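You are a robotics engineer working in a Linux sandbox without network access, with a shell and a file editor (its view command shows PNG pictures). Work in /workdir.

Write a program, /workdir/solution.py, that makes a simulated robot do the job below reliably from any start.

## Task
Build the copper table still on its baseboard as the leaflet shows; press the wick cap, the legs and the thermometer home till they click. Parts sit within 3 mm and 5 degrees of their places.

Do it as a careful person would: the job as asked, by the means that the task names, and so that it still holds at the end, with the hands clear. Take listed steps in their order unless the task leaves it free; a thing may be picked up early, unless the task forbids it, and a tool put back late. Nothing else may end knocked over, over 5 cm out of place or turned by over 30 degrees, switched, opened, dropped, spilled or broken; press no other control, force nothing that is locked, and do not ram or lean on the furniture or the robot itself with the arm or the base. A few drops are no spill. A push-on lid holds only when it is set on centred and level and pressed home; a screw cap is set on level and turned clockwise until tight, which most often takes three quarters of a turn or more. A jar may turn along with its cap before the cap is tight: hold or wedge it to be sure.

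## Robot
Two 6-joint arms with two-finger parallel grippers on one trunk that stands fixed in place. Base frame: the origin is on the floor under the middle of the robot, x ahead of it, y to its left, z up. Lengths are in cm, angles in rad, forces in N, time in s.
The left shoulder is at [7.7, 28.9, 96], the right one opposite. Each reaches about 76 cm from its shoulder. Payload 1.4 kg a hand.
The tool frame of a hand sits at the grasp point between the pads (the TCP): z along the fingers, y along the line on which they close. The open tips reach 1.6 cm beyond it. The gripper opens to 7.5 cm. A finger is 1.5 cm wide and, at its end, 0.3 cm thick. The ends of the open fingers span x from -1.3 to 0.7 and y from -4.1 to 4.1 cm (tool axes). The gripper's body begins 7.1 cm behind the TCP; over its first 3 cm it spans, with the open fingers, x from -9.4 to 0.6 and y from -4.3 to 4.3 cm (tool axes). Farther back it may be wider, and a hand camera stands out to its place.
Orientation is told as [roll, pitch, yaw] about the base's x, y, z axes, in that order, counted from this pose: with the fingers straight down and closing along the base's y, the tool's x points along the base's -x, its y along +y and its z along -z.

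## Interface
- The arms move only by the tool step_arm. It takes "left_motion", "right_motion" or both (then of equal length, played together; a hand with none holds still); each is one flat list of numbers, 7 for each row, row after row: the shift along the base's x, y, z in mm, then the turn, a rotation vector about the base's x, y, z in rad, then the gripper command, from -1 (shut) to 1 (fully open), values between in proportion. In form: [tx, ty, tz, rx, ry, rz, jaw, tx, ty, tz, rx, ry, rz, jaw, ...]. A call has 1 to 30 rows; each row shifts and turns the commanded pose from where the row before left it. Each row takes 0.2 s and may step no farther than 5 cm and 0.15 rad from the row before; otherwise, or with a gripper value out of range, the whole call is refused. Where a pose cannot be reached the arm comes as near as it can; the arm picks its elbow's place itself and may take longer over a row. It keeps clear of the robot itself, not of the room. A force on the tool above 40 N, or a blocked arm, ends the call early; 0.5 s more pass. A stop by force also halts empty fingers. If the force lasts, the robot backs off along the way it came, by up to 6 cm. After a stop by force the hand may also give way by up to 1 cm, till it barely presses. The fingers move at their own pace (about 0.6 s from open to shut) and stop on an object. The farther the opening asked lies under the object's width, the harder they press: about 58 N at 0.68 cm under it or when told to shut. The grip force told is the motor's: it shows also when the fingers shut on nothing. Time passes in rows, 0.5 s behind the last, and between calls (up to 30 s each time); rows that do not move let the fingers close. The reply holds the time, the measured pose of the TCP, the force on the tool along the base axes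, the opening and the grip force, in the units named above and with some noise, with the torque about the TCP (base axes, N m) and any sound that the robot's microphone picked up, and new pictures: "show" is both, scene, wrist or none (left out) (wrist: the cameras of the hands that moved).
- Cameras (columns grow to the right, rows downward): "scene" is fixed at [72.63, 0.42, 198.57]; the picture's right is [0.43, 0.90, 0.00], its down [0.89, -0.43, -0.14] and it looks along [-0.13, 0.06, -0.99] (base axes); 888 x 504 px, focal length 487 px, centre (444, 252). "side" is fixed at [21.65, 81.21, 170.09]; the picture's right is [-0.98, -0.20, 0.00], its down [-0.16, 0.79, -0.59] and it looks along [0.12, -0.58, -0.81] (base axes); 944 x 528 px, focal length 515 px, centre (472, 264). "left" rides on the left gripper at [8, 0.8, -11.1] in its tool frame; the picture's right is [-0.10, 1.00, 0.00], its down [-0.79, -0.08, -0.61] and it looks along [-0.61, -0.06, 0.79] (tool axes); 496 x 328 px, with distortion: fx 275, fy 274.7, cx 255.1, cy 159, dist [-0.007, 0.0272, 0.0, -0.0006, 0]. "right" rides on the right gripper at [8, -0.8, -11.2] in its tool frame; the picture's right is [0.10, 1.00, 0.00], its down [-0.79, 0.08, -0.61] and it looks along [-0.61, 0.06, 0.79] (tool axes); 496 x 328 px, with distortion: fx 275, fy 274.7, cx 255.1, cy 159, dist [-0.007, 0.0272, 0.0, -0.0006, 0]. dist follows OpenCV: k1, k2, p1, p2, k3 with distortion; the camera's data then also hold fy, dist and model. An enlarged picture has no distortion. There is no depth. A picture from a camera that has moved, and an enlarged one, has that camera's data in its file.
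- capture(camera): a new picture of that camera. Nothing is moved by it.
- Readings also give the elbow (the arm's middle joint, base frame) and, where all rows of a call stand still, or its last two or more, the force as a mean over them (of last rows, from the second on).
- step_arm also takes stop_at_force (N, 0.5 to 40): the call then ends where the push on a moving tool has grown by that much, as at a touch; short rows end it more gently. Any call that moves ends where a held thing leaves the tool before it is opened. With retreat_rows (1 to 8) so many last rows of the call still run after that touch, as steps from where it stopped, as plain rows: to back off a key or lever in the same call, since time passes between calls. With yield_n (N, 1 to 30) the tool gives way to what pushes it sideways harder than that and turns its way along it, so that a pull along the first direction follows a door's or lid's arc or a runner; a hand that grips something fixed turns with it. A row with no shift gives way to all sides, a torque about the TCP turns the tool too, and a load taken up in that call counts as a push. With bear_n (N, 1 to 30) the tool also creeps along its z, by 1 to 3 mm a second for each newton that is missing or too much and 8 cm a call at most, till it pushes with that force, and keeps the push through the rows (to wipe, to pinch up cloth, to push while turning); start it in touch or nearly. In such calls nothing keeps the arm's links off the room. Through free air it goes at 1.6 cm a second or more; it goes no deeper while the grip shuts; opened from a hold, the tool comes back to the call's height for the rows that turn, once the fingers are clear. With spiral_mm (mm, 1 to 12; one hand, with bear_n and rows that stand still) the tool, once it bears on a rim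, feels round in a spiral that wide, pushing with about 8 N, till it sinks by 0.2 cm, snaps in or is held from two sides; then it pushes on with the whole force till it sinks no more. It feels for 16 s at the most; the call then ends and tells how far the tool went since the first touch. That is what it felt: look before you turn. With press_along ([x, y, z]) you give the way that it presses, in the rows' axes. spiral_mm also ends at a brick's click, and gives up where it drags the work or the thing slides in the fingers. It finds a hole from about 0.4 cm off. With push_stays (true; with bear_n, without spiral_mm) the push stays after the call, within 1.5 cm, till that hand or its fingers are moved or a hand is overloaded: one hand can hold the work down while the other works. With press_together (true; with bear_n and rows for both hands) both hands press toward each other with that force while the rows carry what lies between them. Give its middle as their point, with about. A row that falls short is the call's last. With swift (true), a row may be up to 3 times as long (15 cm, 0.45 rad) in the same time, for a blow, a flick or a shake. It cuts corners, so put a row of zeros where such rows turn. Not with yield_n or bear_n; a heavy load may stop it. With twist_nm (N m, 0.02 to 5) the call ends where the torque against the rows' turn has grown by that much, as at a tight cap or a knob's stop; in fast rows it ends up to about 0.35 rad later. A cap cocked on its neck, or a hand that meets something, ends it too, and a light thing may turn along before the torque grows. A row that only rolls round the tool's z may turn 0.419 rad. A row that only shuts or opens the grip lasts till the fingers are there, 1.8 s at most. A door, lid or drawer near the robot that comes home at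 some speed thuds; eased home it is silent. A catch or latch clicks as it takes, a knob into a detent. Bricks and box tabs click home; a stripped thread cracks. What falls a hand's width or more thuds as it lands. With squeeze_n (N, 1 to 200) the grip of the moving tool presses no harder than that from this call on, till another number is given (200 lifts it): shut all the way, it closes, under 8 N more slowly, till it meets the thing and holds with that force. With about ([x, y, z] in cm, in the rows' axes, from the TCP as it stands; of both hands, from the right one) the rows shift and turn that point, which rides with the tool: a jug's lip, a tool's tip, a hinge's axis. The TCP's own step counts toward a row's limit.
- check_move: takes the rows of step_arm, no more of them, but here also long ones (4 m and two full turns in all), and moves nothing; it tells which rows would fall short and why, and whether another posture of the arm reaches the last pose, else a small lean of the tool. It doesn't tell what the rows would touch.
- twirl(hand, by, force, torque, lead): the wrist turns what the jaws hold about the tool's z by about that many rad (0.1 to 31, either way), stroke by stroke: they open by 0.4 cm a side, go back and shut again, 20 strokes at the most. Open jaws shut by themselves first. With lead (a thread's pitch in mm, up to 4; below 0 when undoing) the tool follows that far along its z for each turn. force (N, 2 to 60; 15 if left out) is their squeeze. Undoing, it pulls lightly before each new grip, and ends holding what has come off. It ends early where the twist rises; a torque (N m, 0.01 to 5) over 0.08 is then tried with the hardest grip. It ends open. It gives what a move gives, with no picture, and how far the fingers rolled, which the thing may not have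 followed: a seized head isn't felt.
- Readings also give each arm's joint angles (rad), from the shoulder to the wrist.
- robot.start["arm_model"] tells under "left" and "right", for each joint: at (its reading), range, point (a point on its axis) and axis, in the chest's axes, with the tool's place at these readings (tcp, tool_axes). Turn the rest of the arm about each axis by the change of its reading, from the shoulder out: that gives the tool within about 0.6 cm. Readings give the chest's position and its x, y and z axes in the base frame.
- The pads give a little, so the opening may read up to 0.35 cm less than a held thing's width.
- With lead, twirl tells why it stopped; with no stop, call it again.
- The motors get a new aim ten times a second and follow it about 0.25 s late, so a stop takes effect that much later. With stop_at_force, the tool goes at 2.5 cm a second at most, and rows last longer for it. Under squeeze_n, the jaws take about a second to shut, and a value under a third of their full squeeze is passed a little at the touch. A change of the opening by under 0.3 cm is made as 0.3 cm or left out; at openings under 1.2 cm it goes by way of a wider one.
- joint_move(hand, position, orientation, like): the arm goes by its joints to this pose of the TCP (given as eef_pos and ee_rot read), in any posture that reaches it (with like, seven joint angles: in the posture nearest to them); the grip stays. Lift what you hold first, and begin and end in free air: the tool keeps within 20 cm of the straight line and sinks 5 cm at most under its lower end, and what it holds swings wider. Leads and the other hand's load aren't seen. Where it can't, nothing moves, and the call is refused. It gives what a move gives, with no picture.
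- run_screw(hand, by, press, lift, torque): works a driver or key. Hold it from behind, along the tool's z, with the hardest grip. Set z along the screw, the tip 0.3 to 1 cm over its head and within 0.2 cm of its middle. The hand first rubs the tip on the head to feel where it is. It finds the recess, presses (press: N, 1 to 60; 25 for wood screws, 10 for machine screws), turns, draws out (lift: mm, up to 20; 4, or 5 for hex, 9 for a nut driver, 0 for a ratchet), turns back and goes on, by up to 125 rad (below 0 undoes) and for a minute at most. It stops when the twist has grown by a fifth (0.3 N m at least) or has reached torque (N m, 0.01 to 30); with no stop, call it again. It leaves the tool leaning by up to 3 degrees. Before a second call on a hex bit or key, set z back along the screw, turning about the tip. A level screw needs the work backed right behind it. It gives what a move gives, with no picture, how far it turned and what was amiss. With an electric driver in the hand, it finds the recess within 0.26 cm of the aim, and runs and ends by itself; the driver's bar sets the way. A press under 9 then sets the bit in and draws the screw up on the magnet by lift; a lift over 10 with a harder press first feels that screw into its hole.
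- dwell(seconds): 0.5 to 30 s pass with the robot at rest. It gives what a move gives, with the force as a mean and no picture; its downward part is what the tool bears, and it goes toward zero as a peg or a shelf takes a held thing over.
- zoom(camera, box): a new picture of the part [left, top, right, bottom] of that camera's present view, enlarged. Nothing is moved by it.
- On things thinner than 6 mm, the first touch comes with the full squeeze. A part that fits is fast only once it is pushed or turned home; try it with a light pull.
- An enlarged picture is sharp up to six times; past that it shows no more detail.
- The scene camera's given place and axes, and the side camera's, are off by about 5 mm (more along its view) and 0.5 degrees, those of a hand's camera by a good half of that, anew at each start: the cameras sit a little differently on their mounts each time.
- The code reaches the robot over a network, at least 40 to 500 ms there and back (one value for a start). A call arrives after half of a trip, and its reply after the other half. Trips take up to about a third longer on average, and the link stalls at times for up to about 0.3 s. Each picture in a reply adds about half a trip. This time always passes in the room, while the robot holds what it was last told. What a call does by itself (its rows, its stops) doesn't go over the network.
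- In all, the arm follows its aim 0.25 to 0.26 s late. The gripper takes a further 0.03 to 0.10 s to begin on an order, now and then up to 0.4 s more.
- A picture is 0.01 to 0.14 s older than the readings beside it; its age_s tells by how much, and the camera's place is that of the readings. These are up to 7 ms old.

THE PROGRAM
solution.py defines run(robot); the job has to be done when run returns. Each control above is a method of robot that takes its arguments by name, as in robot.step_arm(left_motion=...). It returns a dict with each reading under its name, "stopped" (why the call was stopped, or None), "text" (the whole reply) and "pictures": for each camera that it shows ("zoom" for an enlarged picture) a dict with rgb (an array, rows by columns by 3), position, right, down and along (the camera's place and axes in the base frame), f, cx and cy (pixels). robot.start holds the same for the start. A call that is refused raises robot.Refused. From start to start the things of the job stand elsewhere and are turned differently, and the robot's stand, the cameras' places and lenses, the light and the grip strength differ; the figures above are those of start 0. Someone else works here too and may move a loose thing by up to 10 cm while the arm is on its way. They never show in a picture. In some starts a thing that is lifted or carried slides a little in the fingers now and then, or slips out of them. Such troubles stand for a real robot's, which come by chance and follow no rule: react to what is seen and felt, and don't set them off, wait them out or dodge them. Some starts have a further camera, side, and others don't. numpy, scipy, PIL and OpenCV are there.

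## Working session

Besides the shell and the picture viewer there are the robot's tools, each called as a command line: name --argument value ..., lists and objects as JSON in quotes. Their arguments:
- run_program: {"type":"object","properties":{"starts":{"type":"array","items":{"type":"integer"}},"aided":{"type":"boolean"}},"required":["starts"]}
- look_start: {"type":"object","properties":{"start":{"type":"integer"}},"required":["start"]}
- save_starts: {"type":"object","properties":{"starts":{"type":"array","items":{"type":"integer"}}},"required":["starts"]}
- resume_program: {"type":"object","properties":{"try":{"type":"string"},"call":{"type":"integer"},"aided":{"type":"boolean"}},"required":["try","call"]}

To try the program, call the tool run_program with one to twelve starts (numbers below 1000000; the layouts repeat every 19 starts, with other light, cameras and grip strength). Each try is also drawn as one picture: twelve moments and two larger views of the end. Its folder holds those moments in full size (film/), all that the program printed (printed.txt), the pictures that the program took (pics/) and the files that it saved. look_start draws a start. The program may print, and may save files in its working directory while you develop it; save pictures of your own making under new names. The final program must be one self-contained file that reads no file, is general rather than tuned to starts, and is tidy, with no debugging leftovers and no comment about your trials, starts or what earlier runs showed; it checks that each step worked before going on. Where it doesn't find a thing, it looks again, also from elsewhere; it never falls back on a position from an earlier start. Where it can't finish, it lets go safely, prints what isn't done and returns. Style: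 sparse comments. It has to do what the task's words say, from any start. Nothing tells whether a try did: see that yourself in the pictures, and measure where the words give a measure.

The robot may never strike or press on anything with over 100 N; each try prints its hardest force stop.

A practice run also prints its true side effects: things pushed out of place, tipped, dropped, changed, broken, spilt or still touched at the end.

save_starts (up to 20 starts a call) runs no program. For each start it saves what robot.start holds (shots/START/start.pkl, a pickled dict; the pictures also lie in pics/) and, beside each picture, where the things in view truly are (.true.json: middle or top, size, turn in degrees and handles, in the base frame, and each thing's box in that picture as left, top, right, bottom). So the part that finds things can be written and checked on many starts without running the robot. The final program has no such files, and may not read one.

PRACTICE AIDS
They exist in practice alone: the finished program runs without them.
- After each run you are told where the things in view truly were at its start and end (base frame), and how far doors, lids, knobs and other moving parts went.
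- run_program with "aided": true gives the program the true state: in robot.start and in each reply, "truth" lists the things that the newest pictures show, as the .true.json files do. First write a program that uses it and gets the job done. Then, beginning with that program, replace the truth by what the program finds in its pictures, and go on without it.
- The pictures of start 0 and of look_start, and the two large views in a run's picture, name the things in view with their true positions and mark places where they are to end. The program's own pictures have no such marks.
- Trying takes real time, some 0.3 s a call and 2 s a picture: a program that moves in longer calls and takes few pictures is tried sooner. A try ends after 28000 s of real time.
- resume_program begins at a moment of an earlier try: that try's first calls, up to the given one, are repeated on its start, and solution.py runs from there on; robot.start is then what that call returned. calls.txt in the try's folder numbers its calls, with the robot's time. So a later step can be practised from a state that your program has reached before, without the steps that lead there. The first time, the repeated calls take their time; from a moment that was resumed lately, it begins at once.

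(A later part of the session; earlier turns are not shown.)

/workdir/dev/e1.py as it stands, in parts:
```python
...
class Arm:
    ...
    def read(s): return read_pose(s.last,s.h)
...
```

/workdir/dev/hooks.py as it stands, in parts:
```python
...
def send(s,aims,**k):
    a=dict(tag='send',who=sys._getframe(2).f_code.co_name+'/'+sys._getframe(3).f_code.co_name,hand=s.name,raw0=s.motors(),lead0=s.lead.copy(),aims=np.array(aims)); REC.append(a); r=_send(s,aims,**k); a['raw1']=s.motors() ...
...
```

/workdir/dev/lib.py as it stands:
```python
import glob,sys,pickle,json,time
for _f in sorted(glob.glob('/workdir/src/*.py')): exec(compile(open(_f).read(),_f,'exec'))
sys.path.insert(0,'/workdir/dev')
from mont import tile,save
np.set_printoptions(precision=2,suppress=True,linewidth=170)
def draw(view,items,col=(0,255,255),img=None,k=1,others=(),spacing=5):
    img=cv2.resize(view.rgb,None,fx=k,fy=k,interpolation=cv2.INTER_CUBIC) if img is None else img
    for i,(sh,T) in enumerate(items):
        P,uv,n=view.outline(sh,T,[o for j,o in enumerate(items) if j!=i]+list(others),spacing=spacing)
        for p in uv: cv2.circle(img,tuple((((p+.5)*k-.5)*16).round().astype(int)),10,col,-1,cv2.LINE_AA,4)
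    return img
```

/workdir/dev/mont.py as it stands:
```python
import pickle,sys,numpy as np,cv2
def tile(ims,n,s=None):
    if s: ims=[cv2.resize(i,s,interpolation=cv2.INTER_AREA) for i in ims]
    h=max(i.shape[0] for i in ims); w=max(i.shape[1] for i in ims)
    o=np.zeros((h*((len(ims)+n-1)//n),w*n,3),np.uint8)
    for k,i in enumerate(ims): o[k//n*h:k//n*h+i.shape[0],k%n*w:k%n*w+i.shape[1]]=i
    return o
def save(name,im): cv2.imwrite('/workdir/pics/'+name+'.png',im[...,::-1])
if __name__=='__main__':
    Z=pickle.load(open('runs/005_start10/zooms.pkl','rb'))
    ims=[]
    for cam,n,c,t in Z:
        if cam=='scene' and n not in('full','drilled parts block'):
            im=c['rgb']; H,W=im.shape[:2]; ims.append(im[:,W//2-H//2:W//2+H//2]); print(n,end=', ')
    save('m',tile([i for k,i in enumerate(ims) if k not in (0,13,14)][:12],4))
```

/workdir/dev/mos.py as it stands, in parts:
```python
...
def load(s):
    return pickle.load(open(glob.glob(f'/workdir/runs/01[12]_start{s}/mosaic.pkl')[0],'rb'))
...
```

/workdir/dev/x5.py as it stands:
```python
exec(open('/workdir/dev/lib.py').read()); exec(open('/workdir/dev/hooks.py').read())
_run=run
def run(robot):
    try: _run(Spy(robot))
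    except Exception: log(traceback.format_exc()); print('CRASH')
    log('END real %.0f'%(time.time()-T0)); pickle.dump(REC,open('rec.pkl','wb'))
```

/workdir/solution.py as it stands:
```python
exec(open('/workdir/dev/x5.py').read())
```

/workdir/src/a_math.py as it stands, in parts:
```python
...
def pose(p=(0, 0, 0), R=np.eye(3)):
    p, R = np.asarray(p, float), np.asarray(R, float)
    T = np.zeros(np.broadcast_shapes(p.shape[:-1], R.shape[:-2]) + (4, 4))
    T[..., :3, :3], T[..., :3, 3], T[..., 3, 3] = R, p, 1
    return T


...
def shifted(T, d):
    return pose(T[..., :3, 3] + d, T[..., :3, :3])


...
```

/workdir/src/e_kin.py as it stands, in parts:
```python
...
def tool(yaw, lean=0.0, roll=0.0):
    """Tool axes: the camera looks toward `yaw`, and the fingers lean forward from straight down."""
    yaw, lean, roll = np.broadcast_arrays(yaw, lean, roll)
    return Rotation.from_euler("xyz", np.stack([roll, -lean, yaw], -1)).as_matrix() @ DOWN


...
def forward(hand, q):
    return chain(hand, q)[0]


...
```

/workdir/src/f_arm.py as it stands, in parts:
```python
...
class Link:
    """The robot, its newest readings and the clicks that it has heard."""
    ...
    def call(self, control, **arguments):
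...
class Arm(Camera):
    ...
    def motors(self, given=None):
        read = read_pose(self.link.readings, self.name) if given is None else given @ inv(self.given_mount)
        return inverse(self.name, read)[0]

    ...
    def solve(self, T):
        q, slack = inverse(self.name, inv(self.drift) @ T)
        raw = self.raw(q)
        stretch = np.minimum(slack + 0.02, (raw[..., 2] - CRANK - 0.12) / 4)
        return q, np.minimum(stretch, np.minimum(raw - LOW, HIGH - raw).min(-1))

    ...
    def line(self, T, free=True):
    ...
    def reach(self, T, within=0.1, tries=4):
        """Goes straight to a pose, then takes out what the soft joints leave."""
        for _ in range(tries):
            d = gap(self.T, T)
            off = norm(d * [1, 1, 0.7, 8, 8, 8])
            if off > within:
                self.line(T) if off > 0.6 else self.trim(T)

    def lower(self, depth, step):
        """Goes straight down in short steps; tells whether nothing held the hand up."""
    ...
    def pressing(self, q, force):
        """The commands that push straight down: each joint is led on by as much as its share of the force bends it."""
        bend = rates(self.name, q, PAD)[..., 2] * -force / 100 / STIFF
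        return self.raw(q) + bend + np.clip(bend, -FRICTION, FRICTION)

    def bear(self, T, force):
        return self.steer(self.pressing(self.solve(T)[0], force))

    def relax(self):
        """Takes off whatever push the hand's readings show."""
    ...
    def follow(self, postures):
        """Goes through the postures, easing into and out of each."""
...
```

run_program --starts '[40,43,47,53]'

```text
start 40: the program ran to its end; ended at 1822 s after 820 calls; force stops 0; side effects: none; picture: runs/021_start40/film.png
truly, at the start (base frame, cm): still baseboard middle [46.1, -4.2, 78.4], turned -99.0 degrees; spirit burner middle [31.1, 10.1, 75.8], turned -118.0 degrees; stand ring middle [51.4, 24.2, 75.9], turned -94.0 degrees; copper boiler middle [35.7, 29.8, 78.4], turned 61.0 degrees; herb sieve middle [33.3, 42.3, 76.8], turned -61.0 degrees; onion head middle [37.0, -31.6, 78.9], turned -93.0 degrees; receiving glass middle [23.5, 1.3, 76.3], turned 110.0 degrees; copper cooler middle [25.4, -34.6, 77.9], turned 128.0 degrees; copper coil middle [59.4, -44.2, 76.6], turned 139.0 degrees; wick cap middle [31.9, -3.6, 75.3], turned 37.0 degrees; stand leg middle [49.4, -26.0, 79.6], turned -90.0 degrees; stand leg middle [49.4, -29.5, 79.6], turned -90.0 degrees; stand leg middle [49.4, -33.0, 79.6], turned -90.0 degrees; dial thermometer middle [39.7, -54.5, 75.8], turned -89.0 degrees; drilled parts block middle [49.4, -35.2, 75.1], turned -90.0 degrees; ring rest middle [51.4, 24.2, 74.9], turned -114.0 degrees
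truly, at the end (base frame, cm): still baseboard middle [46.1, -4.2, 78.4], turned -99.0 degrees; spirit burner middle [47.5, 4.2, 77.6], turned -107.0 degrees; stand ring middle [47.4, 4.2, 85.0], turned -99.0 degrees; copper boiler middle [47.3, 4.1, 87.1], turned 42.0 degrees; herb sieve middle [47.3, 4.1, 90.9], turned -109.0 degrees; onion head middle [30.0, -14.7, 77.0], turned -14.0 degrees; receiving glass middle [44.5, -15.9, 78.1], turned 0.0 degrees; copper cooler middle [45.1, -10.6, 85.9], turned -99.0 degrees; copper coil middle [45.4, -8.7, 87.1], turned -139.0 degrees; stand leg middle [53.2, 3.3, 80.8], turned -60.0 degrees; stand leg middle [45.4, 9.6, 80.8], turned -39.0 degrees; stand leg middle [43.8, -0.3, 80.8], turned -47.0 degrees; dial thermometer middle [26.0, -10.2, 76.4], turned 2.0 degrees
Trying again, as the right arm was stopped: stopped in row 4 (right hand): the arm was blocked; the commanded pose is now the measured one.
Trying again, as the thermometer is not where it was.
Trying again, as neither hand can bring the head to its place.
Trying again, as neither hand can bring the head to its place.
Trying again, as neither hand can bring the head to its place.
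Trying again, as neither hand can bring the head to its place.
Trying again, as neither hand can bring the head to its place.
Trying again, as neither hand can bring the head to its place.
Trying again, as neither hand can bring the head to its place.
Not in place: head, thermometer.

start 43: the program ran to its end; ended at 3232 s after 1456 calls; force stops 0; side effects: none; picture: runs/021_start43/film.png
truly, at the start (base frame, cm): still baseboard middle [38.7, 1.9, 78.4], turned -86.0 degrees; spirit burner middle [23.0, -11.4, 75.8], turned -84.0 degrees; stand ring middle [51.6, 27.4, 75.9], turned -87.0 degrees; copper boiler middle [29.1, 40.9, 78.4], turned 97.0 degrees; herb sieve middle [47.2, 44.1, 76.8], turned 43.0 degrees; onion head middle [37.3, -25.3, 78.9], turned -88.0 degrees; receiving glass middle [53.5, 3.4, 76.3], turned 27.0 degrees; copper cooler middle [38.3, -44.2, 77.9], turned -173.0 degrees; copper coil middle [34.9, -41.8, 76.6], turned 111.0 degrees; wick cap middle [22.2, 15.1, 75.3], turned -132.0 degrees; stand leg middle [48.4, -20.7, 79.6], turned -86.0 degrees; stand leg middle [48.6, -24.2, 79.6], turned -86.0 degrees; stand leg middle [48.9, -27.7, 79.6], turned -86.0 degrees; dial thermometer middle [25.0, -24.3, 75.8], turned 153.0 degrees; drilled parts block middle [49.1, -29.9, 75.1], turned -86.0 degrees; ring rest middle [51.6, 27.4, 74.9], turned -107.0 degrees
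truly, at the end (base frame, cm): still baseboard middle [38.7, 1.9, 78.4], turned -86.0 degrees; spirit burner middle [38.0, 10.4, 77.6], turned 10.0 degrees; stand ring middle [38.0, 10.3, 85.0], turned 154.0 degrees; copper boiler middle [38.0, 10.3, 87.1], turned 43.0 degrees; herb sieve middle [37.9, 10.4, 90.9], turned -7.0 degrees; onion head middle [37.3, -25.3, 78.9], turned -88.0 degrees; receiving glass middle [39.6, -9.8, 78.1], turned 2.0 degrees; copper cooler middle [41.3, -51.3, 77.9], turned -90.0 degrees; copper coil middle [33.5, -38.3, 76.6], turned -70.0 degrees; wick cap middle [38.0, 10.4, 79.9], turned -88.0 degrees; stand leg middle [43.8, 10.8, 80.8], turned -57.0 degrees; stand leg middle [35.5, 5.1, 80.8], turned -76.0 degrees; stand leg middle [34.8, 15.1, 80.8], turned -34.0 degrees; dial thermometer middle [25.0, -24.3, 75.8], turned 153.0 degrees
Trying again, as the cooler does not go in.
Trying again, as the cooler does not go in.
Trying again, as the cooler does not go in.
Trying again, as the cooler does not go in.
Trying again, as the cooler does not go in.
Trying again, as the cooler does not go in.
Trying again, as the cooler does not go in.
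Trying again, as the cooler does not go in.
Not in place: cooler, coil, head, thermometer.

start 47: the program ran to its end; ended at 1154 s after 496 calls; force stops 0; side effects: still board is still touched; still leg0 is still touched; picture: runs/021_start47/film.png
truly, at the start (base frame, cm): still baseboard middle [46.7, 1.6, 78.4], turned -88.0 degrees; spirit burner middle [55.6, 44.2, 75.8], turned 169.0 degrees; stand ring middle [56.9, 29.1, 75.9], turned -95.0 degrees; copper boiler middle [34.4, 28.9, 78.4], turned 147.0 degrees; herb sieve middle [34.4, 48.1, 76.8], turned -5.0 degrees; onion head middle [42.7, -26.9, 78.9], turned -101.0 degrees; receiving glass middle [60.8, -9.8, 76.3], turned 30.0 degrees; copper cooler middle [29.1, -33.2, 77.9], turned -177.0 degrees; copper coil middle [54.2, -58.7, 76.6], turned 88.0 degrees; wick cap middle [29.8, 18.3, 75.3], turned 174.0 degrees; stand leg middle [53.7, -21.3, 79.6], turned -76.0 degrees; stand leg middle [54.5, -24.7, 79.6], turned -76.0 degrees; stand leg middle [55.4, -28.1, 79.6], turned -76.0 degrees; dial thermometer middle [29.8, -12.2, 75.8], turned 55.0 degrees; ring rest middle [56.9, 29.1, 74.9], turned -115.0 degrees; drilled parts block middle [55.9, -30.3, 75.1], turned -76.0 degrees
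truly, at the end (base frame, cm): still baseboard middle [9.2, -48.5, 90.5], turned 137.0 degrees; spirit burner middle [13.5, -53.0, 96.2], turned -17.0 degrees; stand ring middle [56.9, 29.1, 75.9], turned -95.0 degrees; copper boiler middle [34.4, 28.9, 78.4], turned 147.0 degrees; herb sieve middle [34.4, 48.1, 76.8], turned -5.0 degrees; onion head middle [37.8, -28.8, 78.9], turned -114.0 degrees; receiving glass middle [60.8, -9.8, 76.3], turned 30.0 degrees; copper cooler middle [29.1, -33.2, 77.9], turned -177.0 degrees; copper coil middle [54.2, -58.7, 76.6], turned 88.0 degrees; wick cap middle [13.3, -51.2, 97.5], turned 76.0 degrees; stand leg middle [8.1, -52.6, 100.1], turned 178.0 degrees; stand leg middle [54.5, -25.0, 79.6], turned -77.0 degrees; stand leg middle [55.2, -28.2, 79.6], turned -75.0 degrees; dial thermometer middle [29.8, -12.2, 75.8], turned 55.0 degrees
Trying again, as the right arm was stopped: stopped in row 3 (right hand): the arm was blocked; the commanded pose is now the measured one.
Trying again, as the baseboard is not to be found.
Trying again, as the baseboard is not to be found.
Trying again, as the baseboard is not to be found.
Trying again, as the baseboard is not to be found.
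Trying again, as the baseboard is not to be found.
Trying again, as the baseboard is not to be found.
Trying again, as the baseboard is not to be found.
Not in place: burner, cap, leg, leg, leg, ring, boiler, sieve, glass, cooler, coil, head, thermometer.

start 53: the program ran to its end; ended at 929 s after 632 calls; force stops 0; side effects: none; picture: runs/021_start53/film.png
truly, at the start (base frame, cm): still baseboard middle [44.3, -4.3, 78.4], turned -98.0 degrees; spirit burner middle [28.3, -1.5, 75.8], turned 100.0 degrees; stand ring middle [42.8, 29.1, 75.9], turned -89.0 degrees; copper boiler middle [25.8, 32.2, 78.4], turned -48.0 degrees; herb sieve middle [44.5, 45.6, 76.8], turned 50.0 degrees; onion head middle [29.4, -41.0, 78.9], turned -176.0 degrees; receiving glass middle [44.0, -33.4, 76.3], turned -162.0 degrees; copper cooler middle [25.8, -22.1, 77.9], turned 35.0 degrees; copper coil middle [65.0, -58.6, 76.6], turned 105.0 degrees; wick cap middle [53.6, 16.4, 75.3], turned 129.0 degrees; stand leg middle [53.5, -30.9, 79.6], turned -90.0 degrees; stand leg middle [53.5, -34.4, 79.6], turned -90.0 degrees; stand leg middle [53.5, -37.9, 79.6], turned -90.0 degrees; dial thermometer middle [57.6, -30.0, 75.8], turned -92.0 degrees; ring rest middle [42.8, 29.1, 74.9], turned -109.0 degrees; drilled parts block middle [53.5, -40.1, 75.1], turned -90.0 degrees
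truly, at the end (base frame, cm): still baseboard middle [44.3, -4.3, 78.4], turned -98.0 degrees; spirit burner middle [45.4, 4.1, 77.6], turned 123.0 degrees; stand ring middle [45.4, 4.2, 85.0], turned -98.0 degrees; copper boiler middle [25.8, 32.2, 78.4], turned -48.0 degrees; herb sieve middle [44.5, 45.6, 76.8], turned 50.0 degrees; onion head middle [29.4, -41.0, 78.9], turned -176.0 degrees; receiving glass middle [44.0, -33.4, 76.3], turned -162.0 degrees; copper cooler middle [25.8, -22.1, 77.9], turned 35.0 degrees; copper coil middle [65.0, -58.6, 76.6], turned 105.0 degrees; wick cap middle [45.4, 4.1, 79.9], turned 121.0 degrees; stand leg middle [51.2, 3.4, 80.8], turned -55.0 degrees; stand leg middle [43.2, 9.5, 80.8], turned -37.0 degrees; stand leg middle [41.9, -0.4, 80.8], turned -36.0 degrees; dial thermometer middle [57.6, -30.0, 75.8], turned -92.0 degrees
Trying again, as the fingers have not closed on the boiler.
Trying again, as the fingers have not closed on the boiler.
Trying again, as the fingers have not closed on the boiler.
Trying again, as the fingers have not closed on the boiler.
Trying again, as the fingers have not closed on the boiler.
Trying again, as the fingers have not closed on the boiler.
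Trying again, as the fingers have not closed on the boiler.
Trying again, as the fingers have not closed on the boiler.
Not in place: boiler, sieve, glass, cooler, coil, head, thermometer.
```

```bash
cd /workdir; grep -v 'seek#' runs/021_start47/log.txt | grep -v ' find ' | cut -c1-170 | awk '/STEP leg/{f=1} f' | head -70
```

```text
[160 370s] STEP leg 0 real 793
[160 370s]   choose leg 1.07 right lean 40 z 5.0
[163 382s]    trim [-1.   0.9 -0.4 -0.4 -0.  -0.5]
[166 386s]    trim [ 1.8 -0.9  0.5 -0.3  0.  -0.1]
[167 388s]    trim [ 1.3 -0.7  0.3 -0.3  0.2 -0. ]
[168 390s]    trim [ 0.9  1.4 -0.1  0.4  0.3  0.2]
[172 394s]   took leg w 0.87 local [ 3.6 -0.4  3.4  0.4 -1.  -0.2]
[174 399s]   carried leg w 0.87 lean 40
[175 406s]   post left
[177 406s]    measure [-1.2 -0.4 31.7  0.4  0.5 -0.1]
[178 412s]    trim [ 0.3 -0.4  1.   0.   0.4  0.2]
[179 414s]    trim [ 1.8 -0.4  0.3 -0.3 -0.  -0.1]
[181 414s]    measure [ 1.9 -0.7 21.1 -0.3  0.1 -0.1]
[182 418s]    trim [ 0.  -1.2 -2.2 -0.7  0.5 -0. ]
[184 418s]    measure [-0.1 -1.5 15.1 -0.7  0.5  0. ]
[185 423s]    trim [ 0.9  1.7  0.1 -0.3  0.4  0.2]
[187 423s]    measure [ 0.9  1.7 17.1 -0.3  0.4  0.2]
[188 428s]    trim [-0.7 -2.  -2.4 -1.2  0.6 -0.2]
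[190 428s]    measure [-1.1 -1.8 13.9 -1.1  0.6 -0.2]
[191 434s]    trim [ 1.1  0.9  2.  -0.6  0.3 -0.6]
[193 434s]    measure [ 1.2  0.7 18.8 -0.6  0.4 -0.6]
[194 439s]    trim [-0.7  1.6 -0.3 -0.5  0.7 -0.1]
[196 439s]    measure [-0.4  1.7 17.2 -0.3  0.5 -0.1]
[198 444s]    lower False 1.72 F [-0.2, 0.5, 0.1]
[200 444s]    measure [ 1.   3.1 17.  -0.1  0.2 -0.2]
[201 448s]    bear 3 dev [-1.5 -2.6 -5.  -0.7  0.4 -0.2] F [2.1, 1.2, 0.6] [0.02, -0.02, 0.01] lean 40
[203 448s]    measure [-0.6 -0.2 11.6 -0.8  0.6 -0.4]
[203 448s]   enter True
[204 453s]    bear 4 dev [-0.2 -0.  -5.7 -0.1 -0.1 -0. ] F [-3.0, -1.9, 0.6] [0.12, -0.11, 0.02] lean 39
[205 455s]    bear 8 dev [-1.  -0.3 -4.2 -0.1  0.   0.1] F [3.9, 3.7, 8.2] [-0.01, 0.03, -0.03] lean 39
[206 456s]    bear 12 dev [-1.8 -1.  -3.3 -0.3  0.2 -0. ] F [0.2, 0.6, 10.8] [0.02, 0.01, 0.03] lean 39
[207 458s]    step | stopped in row 3 (right hand): the arm was blocked; the commanded pose is now the measured one
[207 458s]   !! bear the right arm was stopped: stopped in row 3 (right hand): the arm was blocked; the commanded pose is now the measured one
[207 458s]   !! press the right arm was stopped: stopped in row 3 (right hand): the arm was blocked; the commanded pose is now the measured one
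[207 458s]   !! seat the right arm was stopped: stopped in row 3 (right hand): the arm was blocked; the commanded pose is now the measured one
[207 458s] MISHAP the right arm was stopped: stopped in row 3 (right hand): the arm was blocked; the commanded pose is now the measured one
[209 462s]   recovered [(3.95, None), (0.87, 'leg')]
[216 479s]   glance leaf 0.83 **base 0.01 bloc 0.77 ring 0.72 boil 0.54 **head 0.02 cool 0.50 siev 0.64 **burn 0.01 **cap 0.02 coil 0.63 ther 0.00 leg 0.56 leg 0.40 leg 0
[253 604s] STEP burner 1 real 1180
[253 604s] MISHAP the baseboard is not to be found
[254 607s]   recovered [(3.95, None), (0.87, 'leg')]
[256 607s]   glance leaf 0.83 **base 0.00 bloc 0.77 ring 0.72 boil 0.56 head 0.55 cool 0.51 siev 0.64 **burn 0.01 cap 0.34 coil 0.63 ther 0.00 leg 0.56 leg 0.39 leg 0.58 
[297 750s] STEP burner 2 real 1416
[297 750s] MISHAP the baseboard is not to be found
[297 750s]   recovered [(3.95, None), (0.87, 'leg')]
[300 750s]   glance leaf 0.83 **base 0.00 bloc 0.77 ring 0.72 boil 0.55 head 0.54 cool 0.49 siev 0.62 **burn 0.01 cap 0.33 coil 0.63 ther 0.00 leg 0.56 leg 0.38 leg 0.57 
[338 844s] STEP burner 3 real 1561
[338 844s] MISHAP the baseboard is not to be found
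[338 844s]   recovered [(3.95, None), (0.87, 'leg')]
[340 844s]   glance leaf 0.83 **base 0.00 bloc 0.77 ring 0.72 boil 0.56 head 0.55 cool 0.50 siev 0.64 burn 0.39 cap 0.32 coil 0.63 ther 0.00 leg 0.56 leg 0.39 leg 0.58 gl
[378 923s] STEP burner 4 real 1669
[378 923s] MISHAP the baseboard is not to be found
[378 923s]   recovered [(3.95, None), (0.87, 'leg')]
[380 923s]   glance leaf 0.83 **base 0.00 bloc 0.77 ring 0.72 boil 0.56 head 0.56 cool 0.49 siev 0.65 burn 0.39 cap 0.32 coil 0.62 ther 0.00 leg 0.56 leg 0.39 leg 0.58 gl
[417 998s] STEP burner 5 real 1789
[417 998s] MISHAP the baseboard is not to be found
[417 998s]   recovered [(3.95, None), (0.87, 'leg')]
[419 998s]   glance leaf 0.83 **base 0.00 bloc 0.77 ring 0.71 boil 0.55 head 0.55 cool 0.49 siev 0.64 burn 0.39 cap 0.32 coil 0.63 ther 0.00 leg 0.56 leg 0.39 leg 0.57 gl
[457 1078s] STEP burner 6 real 1905
[457 1078s] MISHAP the baseboard is not to be found
[457 1078s]   recovered [(3.95, None), (0.87, 'leg')]
[459 1078s]   glance leaf 0.83 **base 0.00 bloc 0.77 ring 0.72 boil 0.55 head 0.55 cool 0.49 siev 0.65 burn 0.39 cap 0.33 coil 0.62 ther 0.00 leg 0.56 leg 0.39 leg 0.58 g
[496 1154s] STEP burner 7 real 2034
[496 1154s] MISHAP the baseboard is not to be found
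[496 1154s]   recovered [(3.95, None), (0.87, 'leg')]
[496 1154s] END real 2035
```

```bash
cd /workdir; awk '/STEP boiler/{f=1} f' runs/021_start53/log.txt | grep -v ' find ' | cut -c1-170 | head -24; echo; grep -v 'seek#' runs/021_start43/log.txt | grep -v ' find ' | cut -c1-150 | awk '/STEP cooler/{f=1} f' | head -64
```

```text
[423 686s] STEP boiler 0 real 1289
[423 686s]   choose boiler 0.07 left lean 16 z 8.2
[424 735s]    step | left hand out of reach, approached as far as the arm can: row 11 (row 11: the arm would meet the robot's body; short by 2.6 cm and 0.122 rad)
[425 736s]    step | left hand out of reach, approached as far as the arm can: row 1 (row 1: the arm would meet the robot's body; short by 0.8 cm and 0.035 rad)
[426 736s]     seek#225 spot boiler score 0.65 n 153 strain 1.1 [-0.5  1.5  0.7 -0.2  0.4 -0. ]
[427 737s]    step | left hand out of reach, approached as far as the arm can: row 1 (row 1: the arm would meet the robot's body; short by 1.0 cm and 0.052 rad)
[428 737s]    step | left hand out of reach, approached as far as the arm can: row 1 (row 1: the arm would meet the robot's body; short by 1.3 cm and 0.035 rad)
[429 738s]    step | left hand out of reach, approached as far as the arm can: row 1 (row 1: the arm would meet the robot's body; short by 0.9 cm and 0.035 rad)
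[430 738s]     seek#226 spot boiler score 0.66 n 163 strain 0.5 [-0.   0.   0.3 -0.1  0.4 -0. ]
[431 739s]    step | left hand out of reach, approached as far as the arm can: row 1 (row 1: the arm would meet the robot's body; short by 0.9 cm and 0.035 rad)
[432 740s]    step | left hand out of reach, approached as far as the arm can: row 1 (row 1: the arm would meet the robot's body; short by 0.9 cm and 0.017 rad)
[433 741s]    step | left hand out of reach, approached as far as the arm can: row 1 (row 1: the arm would meet the robot's body; short by 0.9 cm and 0.035 rad)
[435 745s]   !! take the fingers have not closed on the boiler
[435 745s] MISHAP the fingers have not closed on the boiler
[435 745s]   recovered [(6.42, None), (2.26, None)]
[440 748s]   glance leaf 0.86 base 0.66 bloc 0.87 ring 0.72 **boil 0.63 head 0.67 cool 0.69 siev 0.70 burn 0.50 cap 0.49 coil 0.68 ther 0.64 leg 0.41 leg 0.27 leg 0.39 gl
[441 748s]     seek#227 register baseboard score 0.66 n 1265 strain 0.1 [ 0.2 -0.2 -0.6 -0.1 -0.1 -0. ]
[451 748s] STEP boiler 1 real 1334
[451 748s]   choose boiler 0.07 left lean 16 z 8.2
[452 760s]    step | left hand out of reach, approached as far as the arm can: row 11 (row 11: the arm would meet the robot's body; short by 2.4 cm and 0.105 rad)
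[453 761s]    step | left hand out of reach, approached as far as the arm can: row 1 (row 1: the arm would meet the robot's body; short by 0.8 cm and 0.035 rad)
[454 761s]     seek#228 spot boiler score 0.67 n 152 strain 0.5 [-1.3  0.8 -0.3 -0.2  0.3  0. ]
[455 762s]    step | left hand out of reach, approached as far as the arm can: row 1 (row 1: the arm would meet the robot's body; short by 1.0 cm and 0.052 rad)
[456 763s]    step | left hand out of reach, approached as far as the arm can: row 1 (row 1: the arm would meet the robot's body; short by 0.9 cm and 0.017 rad)

[496 1089s] STEP cooler 0 real 1568
[496 1089s]   choose cooler 0.23 right lean 8 z 5.0
[499 1101s]    trim [-0.9  0.4 -1.4  0.1  0.3  0.5]
[504 1108s]   took cooler w 5.75 local [-0.   0.6 -0.5 -0.6 -0.1 -0.4]
[508 1119s]   carried cooler w 5.75 lean 10
[509 1126s]   post left
[511 1126s]    measure [-1.2 -1.5 21.8 -0.2  0.7 -1.2]
[512 1133s]    trim [ 0.1  0.6 -2.1  0.6  0.6 -0.2]
[513 1135s]    trim [0.6 0.4 0.9 0.6 0.5 0.1]
[515 1135s]    measure [ 0.3  0.7 15.2  0.6  0.5  0.1]
[516 1142s]    trim [ 0.8 -0.9  1.2  0.2  0.2  0. ]
[518 1142s]    measure [ 0.4 -0.7 13.2  0.3  0.4  0. ]
[519 1149s]    trim [ 0.9 -1.2  1.6 -0.2  0.  -0.3]
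[521 1149s]    measure [ 1.  -1.3 13.2 -0.1 -0.  -0.3]
[522 1155s]    trim [ 0.2  2.3  1.4  0.1 -0.3  0. ]
[524 1155s]    measure [ 0.2  2.7 12.4  0.2 -0.2  0.1]
[525 1162s]    trim [-0.4 -1.5 -3.9 -0.6 -0.3 -0.1]
[527 1162s]    measure [-1.6 -0.2  6.9 -0.3 -0.1 -0.1]
[528 1169s]    trim [-1.6  0.2 -2.7 -0.2 -0.2 -0. ]
[530 1169s]    measure [-1.1  0.1  8.  -0.3 -0.2 -0. ]
[532 1176s]    lower True 0.8 F [0.4, 0.4, -0.5]
[534 1176s]    measure [ 0.1  0.8  4.2 -0.2 -0.4  0.1]
[534 1176s]   enter True
[535 1182s]    bear 3 dev [-0.1 -0.4  0.9 -0.2  0.1 -0. ] F [-4.1, -3.4, 2.3] [-0.02, -0.07, -0.02] lean 9
[536 1184s]    bear 0 dev [-0.2  0.1  0.6 -0.  -0.1  0.1] F [0.5, 0.1, -1.0] [-0.01, 0.0, 0.01] lean 9
[538 1184s]    measure [-0.1  0.4  3.7 -0.3 -0.4  0. ]
[538 1184s]   pressed
[541 1190s]    measure [ 0.3 -0.5 19.5 -0.9 -0.5  0.3]
[542 1197s]    trim [ 0.5 -1.3  4.  -0.2 -0.2  0.2]
[544 1197s]    measure [ 0.8 -1.4 17.4  0.  -0.1  0. ]
[545 1204s]    trim [ 0.8 -0.5  0.1  0.3 -0.2  0. ]
[547 1204s]    measure [ 1.3 -0.6 12.7  0.3 -0.4 -0. ]
[548 1211s]    trim [ 0.5  0.   1.   0.5 -0.1 -0.1]
[550 1211s]    measure [ 0.4  0.2 12.4  0.6 -0.1 -0.1]
[554 1220s]    lower True 1.24 F [0.6, 0.6, 2.3]
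[556 1220s]    measure [-0.6  0.4  4.4  0.8  0.2 -0.2]
[556 1220s]   enter True
[557 1226s]    bear 3 dev [-0.3 -0.   1.5  0.   0.1 -0.2] F [2.1, 2.3, 5.8] [-0.07, -0.13, -0.01] lean 10
[558 1227s]    bear 0 dev [-0.1 -0.   0.6 -0.   0.  -0. ] F [-1.6, -1.8, -2.9] [0.0, -0.05, -0.07] lean 10
[560 1227s]    measure [-0.5  0.5  4.4  0.8  0.2 -0.5]
[560 1227s]   pressed
[563 1233s]    measure [-2.2 -1.7 16.4  0.1  0.5 -0.6]
[564 1240s]    trim [ 0.7  0.3  1.5  0.5  0.  -0.2]
[565 1244s]    trim [-0.9 -0.4 -1.3  0.4  0.2  0.1]
[567 1244s]    measure [-1.3 -0.2 12.9  0.5  0.4  0.2]
[568 1250s]    trim [-1.   0.1  0.2  0.6  0.3  0.1]
[570 1250s]    measure [-1.  -0.1 12.8  0.6  0.3  0.1]
[571 1258s]    trim [-0.5 -0.3  1.6  0.5  0.2 -0. ]
[573 1258s]    measure [-0.3 -0.1 12.9  0.6  0.2 -0.1]
[577 1267s]    lower True 1.29 F [0.7, 0.2, 3.0]
[579 1267s]    measure [ 0.3  1.   4.5  1.   0.2 -0.2]
[579 1267s]   enter True
[580 1273s]    bear 3 dev [-0.2  0.   1.7  0.1 -0.   0. ] F [0.6, 1.1, 5.1] [-0.09, -0.08, 0.0] lean 10
[581 1275s]    bear 0 dev [ 0.2  0.1  1.1  0.1 -0.2 -0. ] F [2.2, 1.2, 0.7] [-0.02, -0.02, 0.01] lean 10
[583 1275s]    measure [ 0.3  1.1  4.4  1.1  0.  -0.2]
[583 1275s]   pressed
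[586 1281s]    measure [ 1.6  1.4 20.3  1.  -0.4 -0.3]
[587 1289s]    trim [ 0.  -0.4  2.7  0.6  0.2 -0. ]
[588 1291s]    trim [ 0.3  0.3 -0.3  0.4  0.6 -0. ]
[589 1293s]    trim [-0.6  0.1 -0.8 -0.1  1.1 -0. ]
[591 1293s]    measure [-0.7  0.1 13.6 -0.   1.1  0.1]
[592 1300s]    trim [ 0.2 -0.6  1.2 -0.   1.1  0.1]
[594 1300s]    measure [ 0.1 -0.4 13.6 -0.1  1.1  0.1]
[598 1309s]    lower True 1.36 F [1.4, 2.6, 4.1]
```

```bash
cd /workdir; cat > dev/bl.py <<'E'
exec(open('/workdir/dev/lib.py').read())
for run in sys.argv[1:]:
    REC=pickle.load(open(run+'/rec.pkl','rb')); rows=[]
    for i,r in enumerate(REC):
        if r['tag']!='send': continue
        h=r['hand']; raw=r.get('raw1',r['raw0']); d=gap(forward(h,raw),forward(h,r['aims'][-1]))
        if 'raw1' not in r or norm(d[:3])>3.2 and 'bear' in r['who']:
            print(run[-7:],i,h,r['who'],'BLOCK' if 'raw1' not in r else '','rows',len(r['aims']),'gap cm %.1f rad %.3f'%(norm(d[:3]),norm(d[3:])),'joints',r['aims'][-1]-raw, REC[i+1].get('force') if i+1<len(REC) else '')
            if 'raw1' not in r:
                for a in r['aims']: d=gap(forward(h,raw),forward(h,a)); print('     %.1f %.3f'%(norm(d[:3]),norm(d[3:])),end='')
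                print()
E
python3 dev/bl.py runs/021_start*; grep -n "heard\|MISHAP\|STEP\|SEATED" runs/021_start40/log.txt | cut -c1-130
```

```text
start40 62 left bear/new  rows 3 gap cm 4.0 rad 0.097 joints [ 0.    0.05  0.03  0.   -0.04  0.  ] [-0.5, 1.3, 8.2]
start40 93 right bear/new  rows 3 gap cm 3.6 rad 0.096 joints [ 0.    0.04  0.01  0.04 -0.01 -0.  ] [-2.5, -2.2, 5.4]
start40 95 right bear/new  rows 3 gap cm 6.5 rad 0.171 joints [ 0.    0.07  0.04  0.07 -0.01  0.  ] [-0.2, 0.1, 7.1]
start40 97 right bear/new  rows 3 gap cm 9.2 rad 0.248 joints [-0.    0.09  0.06  0.1  -0.01 -0.  ] [0.6, 0.3, 13.9]
start40 125 right bear/new  rows 3 gap cm 3.6 rad 0.094 joints [-0.    0.04  0.02  0.03 -0.   -0.  ] [-1.6, -1.3, 5.9]
start40 127 right bear/new  rows 3 gap cm 6.4 rad 0.171 joints [-0.    0.07  0.04  0.07 -0.01 -0.  ] [-2.0, -1.1, 9.5]
start40 129 right bear/new  rows 3 gap cm 9.1 rad 0.247 joints [-0.    0.1   0.05  0.1  -0.01 -0.01] [0.8, 0.6, 14.1]
start40 131 right bear/new  rows 3 gap cm 11.6 rad 0.318 joints [-0.    0.12  0.07  0.13 -0.01 -0.01] [-1.8, -1.1, 18.5]
start40 161 right bear/new  rows 3 gap cm 4.1 rad 0.103 joints [0.   0.06 0.03 0.01 0.   0.  ] [0.3, 0.9, 8.4]
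start40 163 right bear/new  rows 3 gap cm 5.8 rad 0.146 joints [ 0.    0.08  0.05  0.02 -0.    0.  ] [-0.8, -1.2, 12.5]
start40 165 right bear/new  rows 3 gap cm 7.5 rad 0.191 joints [-0.    0.1   0.06  0.03 -0.   -0.  ] [-0.4, -1.3, 14.8]
start40 350 right bear/new  rows 4 gap cm 3.2 rad 0.096 joints [-0.    0.03  0.02  0.04  0.   -0.  ] [1.9, 0.9, 2.2]
start40 418 right bear/new  rows 4 gap cm 5.7 rad 0.158 joints [-0.    0.05  0.03  0.07  0.   -0.  ] [-0.9, -1.7, 7.9]
start40 420 right bear/new  rows 6 gap cm 8.0 rad 0.250 joints [ 0.    0.07  0.04  0.15 -0.01 -0.  ] [-1.3, -0.1, 7.2]
start40 422 right bear/new  rows 5 gap cm 11.6 rad 0.362 joints [ 0.    0.09  0.06  0.21 -0.01 -0.  ] [-0.9, -0.3, 12.6]
start40 424 right bear/new BLOCK rows 4 gap cm 15.5 rad 0.482 joints [ 0.    0.12  0.1   0.26 -0.01 -0.  ] None
     12.6 0.392     13.6 0.422     14.5 0.452     15.5 0.482
start43 93 right bear/new  rows 4 gap cm 3.6 rad 0.089 joints [-0.    0.03  0.03  0.02  0.   -0.  ] [-1.1, -2.7, 5.0]
start43 95 right bear/new  rows 3 gap cm 6.3 rad 0.165 joints [-0.    0.06  0.05  0.06  0.    0.  ] [-0.2, 0.3, 9.5]
start43 97 right bear/new  rows 3 gap cm 9.0 rad 0.240 joints [-0.    0.09  0.07  0.08  0.   -0.  ] [0.8, 0.5, 14.8]
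start43 99 right bear/new  rows 3 gap cm 11.5 rad 0.314 joints [-0.    0.12  0.08  0.12  0.    0.  ] [1.0, 1.1, 18.2]
start43 127 right bear/new  rows 3 gap cm 3.4 rad 0.072 joints [ 0.    0.06  0.02 -0.01  0.    0.  ] [1.7, 2.0, 9.5]
start43 129 right bear/new  rows 3 gap cm 4.8 rad 0.097 joints [ 0.    0.08  0.04 -0.02  0.    0.  ] [-1.1, -1.4, 13.3]
start43 131 right bear/new  rows 3 gap cm 6.1 rad 0.126 joints [ 0.    0.11  0.03 -0.02  0.    0.  ] [2.1, 2.5, 17.8]
start43 162 right bear/new  rows 3 gap cm 5.3 rad 0.142 joints [0.   0.07 0.02 0.05 0.   0.  ] [-1.2, -0.8, 10.3]
start43 164 right bear/new  rows 3 gap cm 7.6 rad 0.199 joints [0.   0.09 0.05 0.06 0.   0.  ] [-0.4, 0.1, 11.4]
start43 166 right bear/new  rows 3 gap cm 9.7 rad 0.252 joints [0.   0.12 0.07 0.07 0.   0.  ] [-1.3, -3.0, 16.6]
start47 62 left bear/new  rows 3 gap cm 3.2 rad 0.063 joints [-0.    0.05  0.02 -0.02  0.03 -0.  ] [0.8, -0.7, 7.3]
start47 64 left bear/new  rows 3 gap cm 4.5 rad 0.092 joints [-0.    0.08  0.03 -0.02  0.04  0.  ] [3.5, -1.2, 13.0]
start47 95 right bear/new  rows 3 gap cm 3.8 rad 0.111 joints [-0.    0.04  0.01  0.07  0.01  0.  ] [-3.0, -1.9, 0.6]
start47 97 right bear/new  rows 3 gap cm 7.4 rad 0.202 joints [-0.    0.07  0.03  0.1   0.01  0.  ] [3.9, 3.7, 8.2]
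start47 99 right bear/new  rows 3 gap cm 10.7 rad 0.289 joints [-0.    0.11  0.05  0.13  0.02 -0.  ] [0.2, 0.6, 10.8]
start47 101 right bear/new BLOCK rows 3 gap cm 14.1 rad 0.381 joints [-0.    0.14  0.07  0.17  0.02 -0.  ] None
     11.9 0.319     13.0 0.350     14.1 0.381
start53 73 left bear/new  rows 3 gap cm 3.5 rad 0.081 joints [-0.    0.06  0.02 -0.   -0.03  0.  ] [-0.3, -0.4, 8.7]
start53 119 right bear/new  rows 3 gap cm 3.3 rad 0.088 joints [ 0.    0.03  0.02  0.03  0.   -0.  ] [-1.7, -1.2, 2.4]
start53 121 right bear/new  rows 3 gap cm 6.0 rad 0.159 joints [ 0.    0.06  0.04  0.06  0.   -0.  ] [2.3, 2.6, 8.4]
start53 123 right bear/new  rows 3 gap cm 8.6 rad 0.235 joints [ 0.    0.09  0.05  0.09 -0.   -0.  ] [1.6, 0.7, 13.1]
start53 125 right bear/new  rows 3 gap cm 11.1 rad 0.306 joints [ 0.    0.12  0.07  0.12 -0.   -0.  ] [-0.2, 0.7, 16.5]
start53 153 right bear/new  rows 3 gap cm 5.2 rad 0.137 joints [-0.    0.06  0.04  0.04 -0.01  0.  ] [1.4, 1.2, 9.1]
start53 155 right bear/new  rows 3 gap cm 7.4 rad 0.197 joints [ 0.    0.09  0.05  0.06 -0.01 -0.  ] [1.9, 2.5, 13.3]
start53 187 right bear/new  rows 3 gap cm 3.9 rad 0.100 joints [-0.    0.05  0.03  0.01 -0.   -0.  ] [0.9, 0.1, 9.3]
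start53 189 right bear/new  rows 3 gap cm 5.4 rad 0.140 joints [-0.    0.07  0.05  0.02 -0.   -0.  ] [-1.1, -1.7, 12.0]
16:[12 8s] STEP burner 0 real 338
32:[47 129s] STEP burner 1 real 443
70:[82 211s] SEATED [-0.2  0.5  0.1 -0.2  0.7  0.1]
72:[85 211s] STEP cap 0 real 530
125:[126 289s]    step | heard: snap
136:[137 315s] SEATED [-0.  -0.   0.4 -0.1  0.1  0.1]
138:[140 315s] STEP leg 0 real 664
198:[186 402s]    step | heard: snap
209:[197 429s] SEATED [ 0.1  0.1 -0.2 -0.   0.1  0.7]
211:[200 429s] STEP leg 0 real 813
247:[234 495s]    step | heard: snap
258:[244 521s] SEATED [ 0.1  0.2 -0.2  0.  -0.1 -0.5]
260:[247 521s] STEP leg 0 real 916
297:[282 594s]    step | heard: snap
308:[292 620s] SEATED [-0.4 -0.1  0.  -0.2  0.2 -0.1]
310:[295 620s] STEP ring 0 real 1034
354:[337 714s] SEATED [-0.5 -0.3  0.1 -0.   0.  -0.2]
356:[340 714s] STEP boiler 0 real 1155
406:[390 822s] SEATED [-0.7  0.7  0.9  0.8 -0.2  0. ]
408:[393 822s] STEP sieve 0 real 1295
452:[440 922s] SEATED [-0.7  0.4 -0.   0.  -0.2 -0.3]
454:[442 922s] STEP glass 0 real 1403
496:[480 1012s] SEATED [ 1.5 -0.1  0.6 -0.1 -0.3 -0.1]
498:[482 1012s] STEP cooler 0 real 1508
540:[520 1102s] SEATED [-0.7  0.1  0.2  0.5  0.1  0.8]
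542:[522 1102s] STEP coil 0 real 1631
630:[599 1267s] SEATED [-0.1 -1.5  0.  -0.3  0.1 -0.3]
632:[601 1267s] STEP head 0 real 1924
726:[677 1441s] SEATED [ 1.   0.7  0.7  0.3 -0.2 -1. ]
728:[679 1441s] STEP thermometer 0 real 2252
800:[734 1566s] MISHAP the right arm was stopped: stopped in row 4 (right hand): the arm was blocked; the commanded pose is now th
811:[775 1722s] STEP head 0 real 2856
817:[787 1744s] MISHAP the thermometer is not where it was
823:[802 1752s] STEP head 1 real 3001
826:[802 1752s] MISHAP neither hand can bring the head to its place
829:[805 1752s] STEP head 2 real 3024
832:[805 1752s] MISHAP neither hand can bring the head to its place
835:[808 1752s] STEP head 3 real 3033
838:[808 1752s] MISHAP neither hand can bring the head to its place
841:[811 1752s] STEP head 4 real 3041
844:[811 1752s] MISHAP neither hand can bring the head to its place
847:[814 1752s] STEP head 5 real 3049
850:[814 1752s] MISHAP neither hand can bring the head to its place
853:[817 1752s] STEP head 6 real 3057
856:[817 1752s] MISHAP neither hand can bring the head to its place
859:[820 1752s] STEP head 7 real 3065
862:[820 1752s] MISHAP neither hand can bring the head to its place
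```

View /workdir/runs/021_start40/film.png

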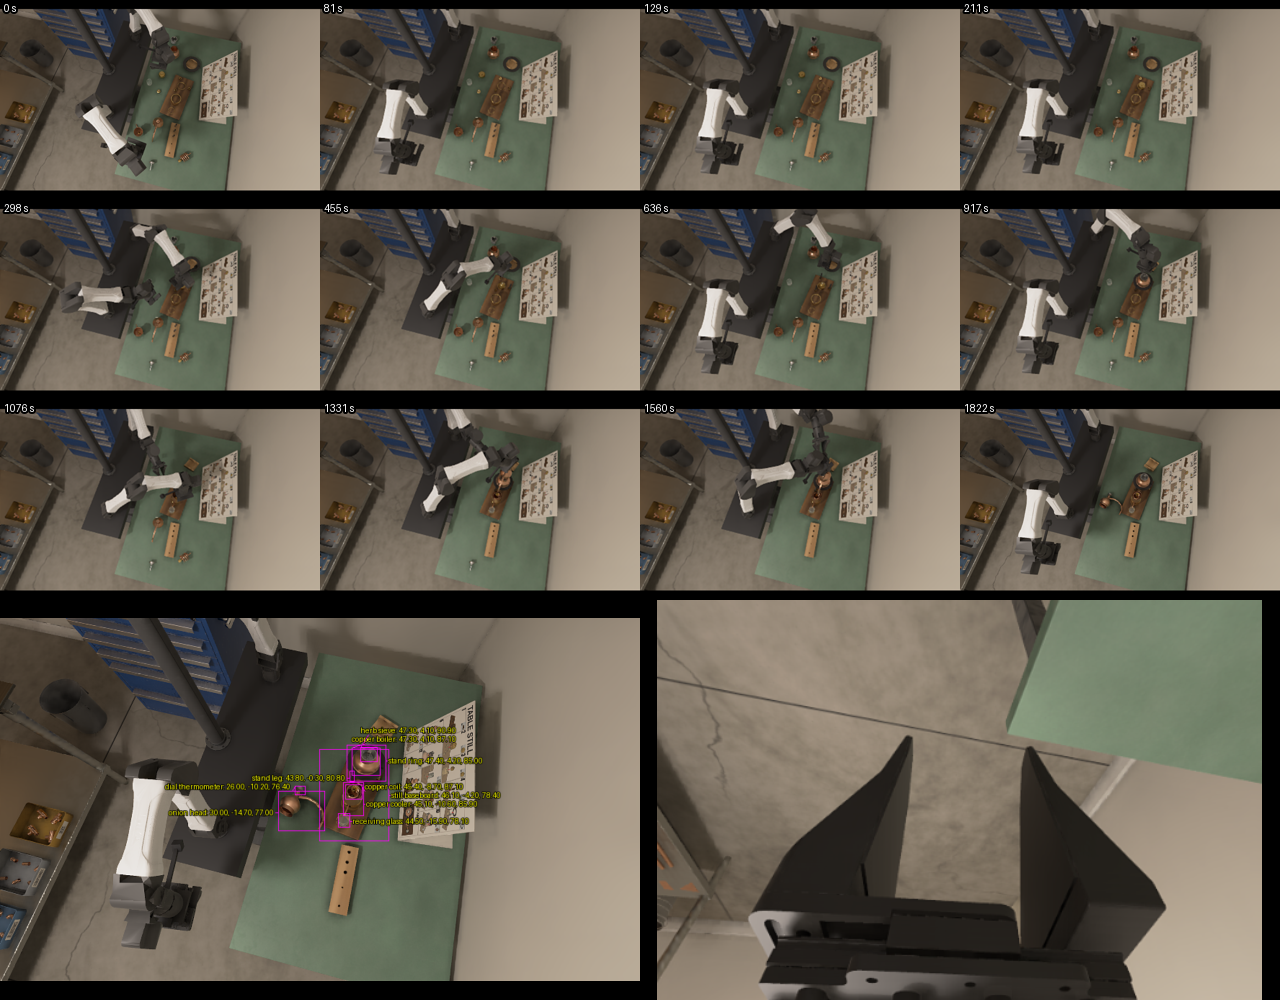

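```bash
cd /workdir; cat > dev/x6.py <<'E'
exec(open('/workdir/dev/lib.py').read())
def run(robot):
    link=Link(robot); arm=Arm(link,'right'); h='right'
    R=lambda k: np.array(link.readings[h+k])
    def say(tag,r=None):
        d=gap(forward(h,arm.motors()),forward(h,arm.motors()+arm.lead))
        print(tag,'t %.1f'%link.readings['t'],'gap %.1f %.2f'%(norm(d[:3]),norm(d[3:])),'F',R('_contact_force'),'pos',R('_eef_pos'),'rot',R('_ee_rot')[1],(link.readings['stopped'] or '')[:60])
    T=pose([64,-52,82],tool(-0.35,45*DEG)); arm.jaw=0
    arm.follow([arm.solve(shifted(T,14*EZ))[0]]); arm.follow([arm.solve(T)[0]])
    def touch():
        arm.line(shifted(arm.T,2*EZ)); arm.reach(shifted(T,-4*EZ),0.3,2); arm.lower(4,0.4); arm.relax(); say('touch'); return arm.T
    P=touch()
    try:
        for F in [4,8,10,11,12,13,14,15,16,17,18,20]:
            arm.bear(P,F); say(F)
    except Mishap as e: say('stop %d'%F)
    P=touch()
    try:
        arm.bear(P,4); arm.bear(P,10); say(10)
        q=arm.solve(P)[0]
        arm.send([arm.pressing(q,F) for F in np.linspace(10.5,26,28)]); say('ramp')
    except Mishap as e: say('stop ramp')
    P=touch()
    try:
        arm.bear(P,4); arm.bear(P,10); say(10)
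        q=arm.solve(P)[0]
        arm.send([arm.pressing(q,F) for F in [14,18,22,22,18,14,10,6,6,6]]); say('pulse')
    except Mishap as e: say('stop pulse')
    P=touch()
    for F,rows in ((10,5),(16,10),(16,10),(22,10),(22,10)):
        r=link.call('step_arm',right_motion=[0,0,0,0,0,0,-1]*rows,bear_n=F,press_along=[0,0,-1],push_stays=True); say('bear_n %d'%F)
        print('   ',[l[:260] for l in r['text'].split('\n') if not l.startswith(('t:','left_','right_','chest'))])
    r=link.call('step_arm',right_motion=[0,0,20,0,0,0,-1]*4); say('up')
E
echo "exec(open('/workdir/dev/x6.py').read())" > solution.py
```

```text
(no output)
```

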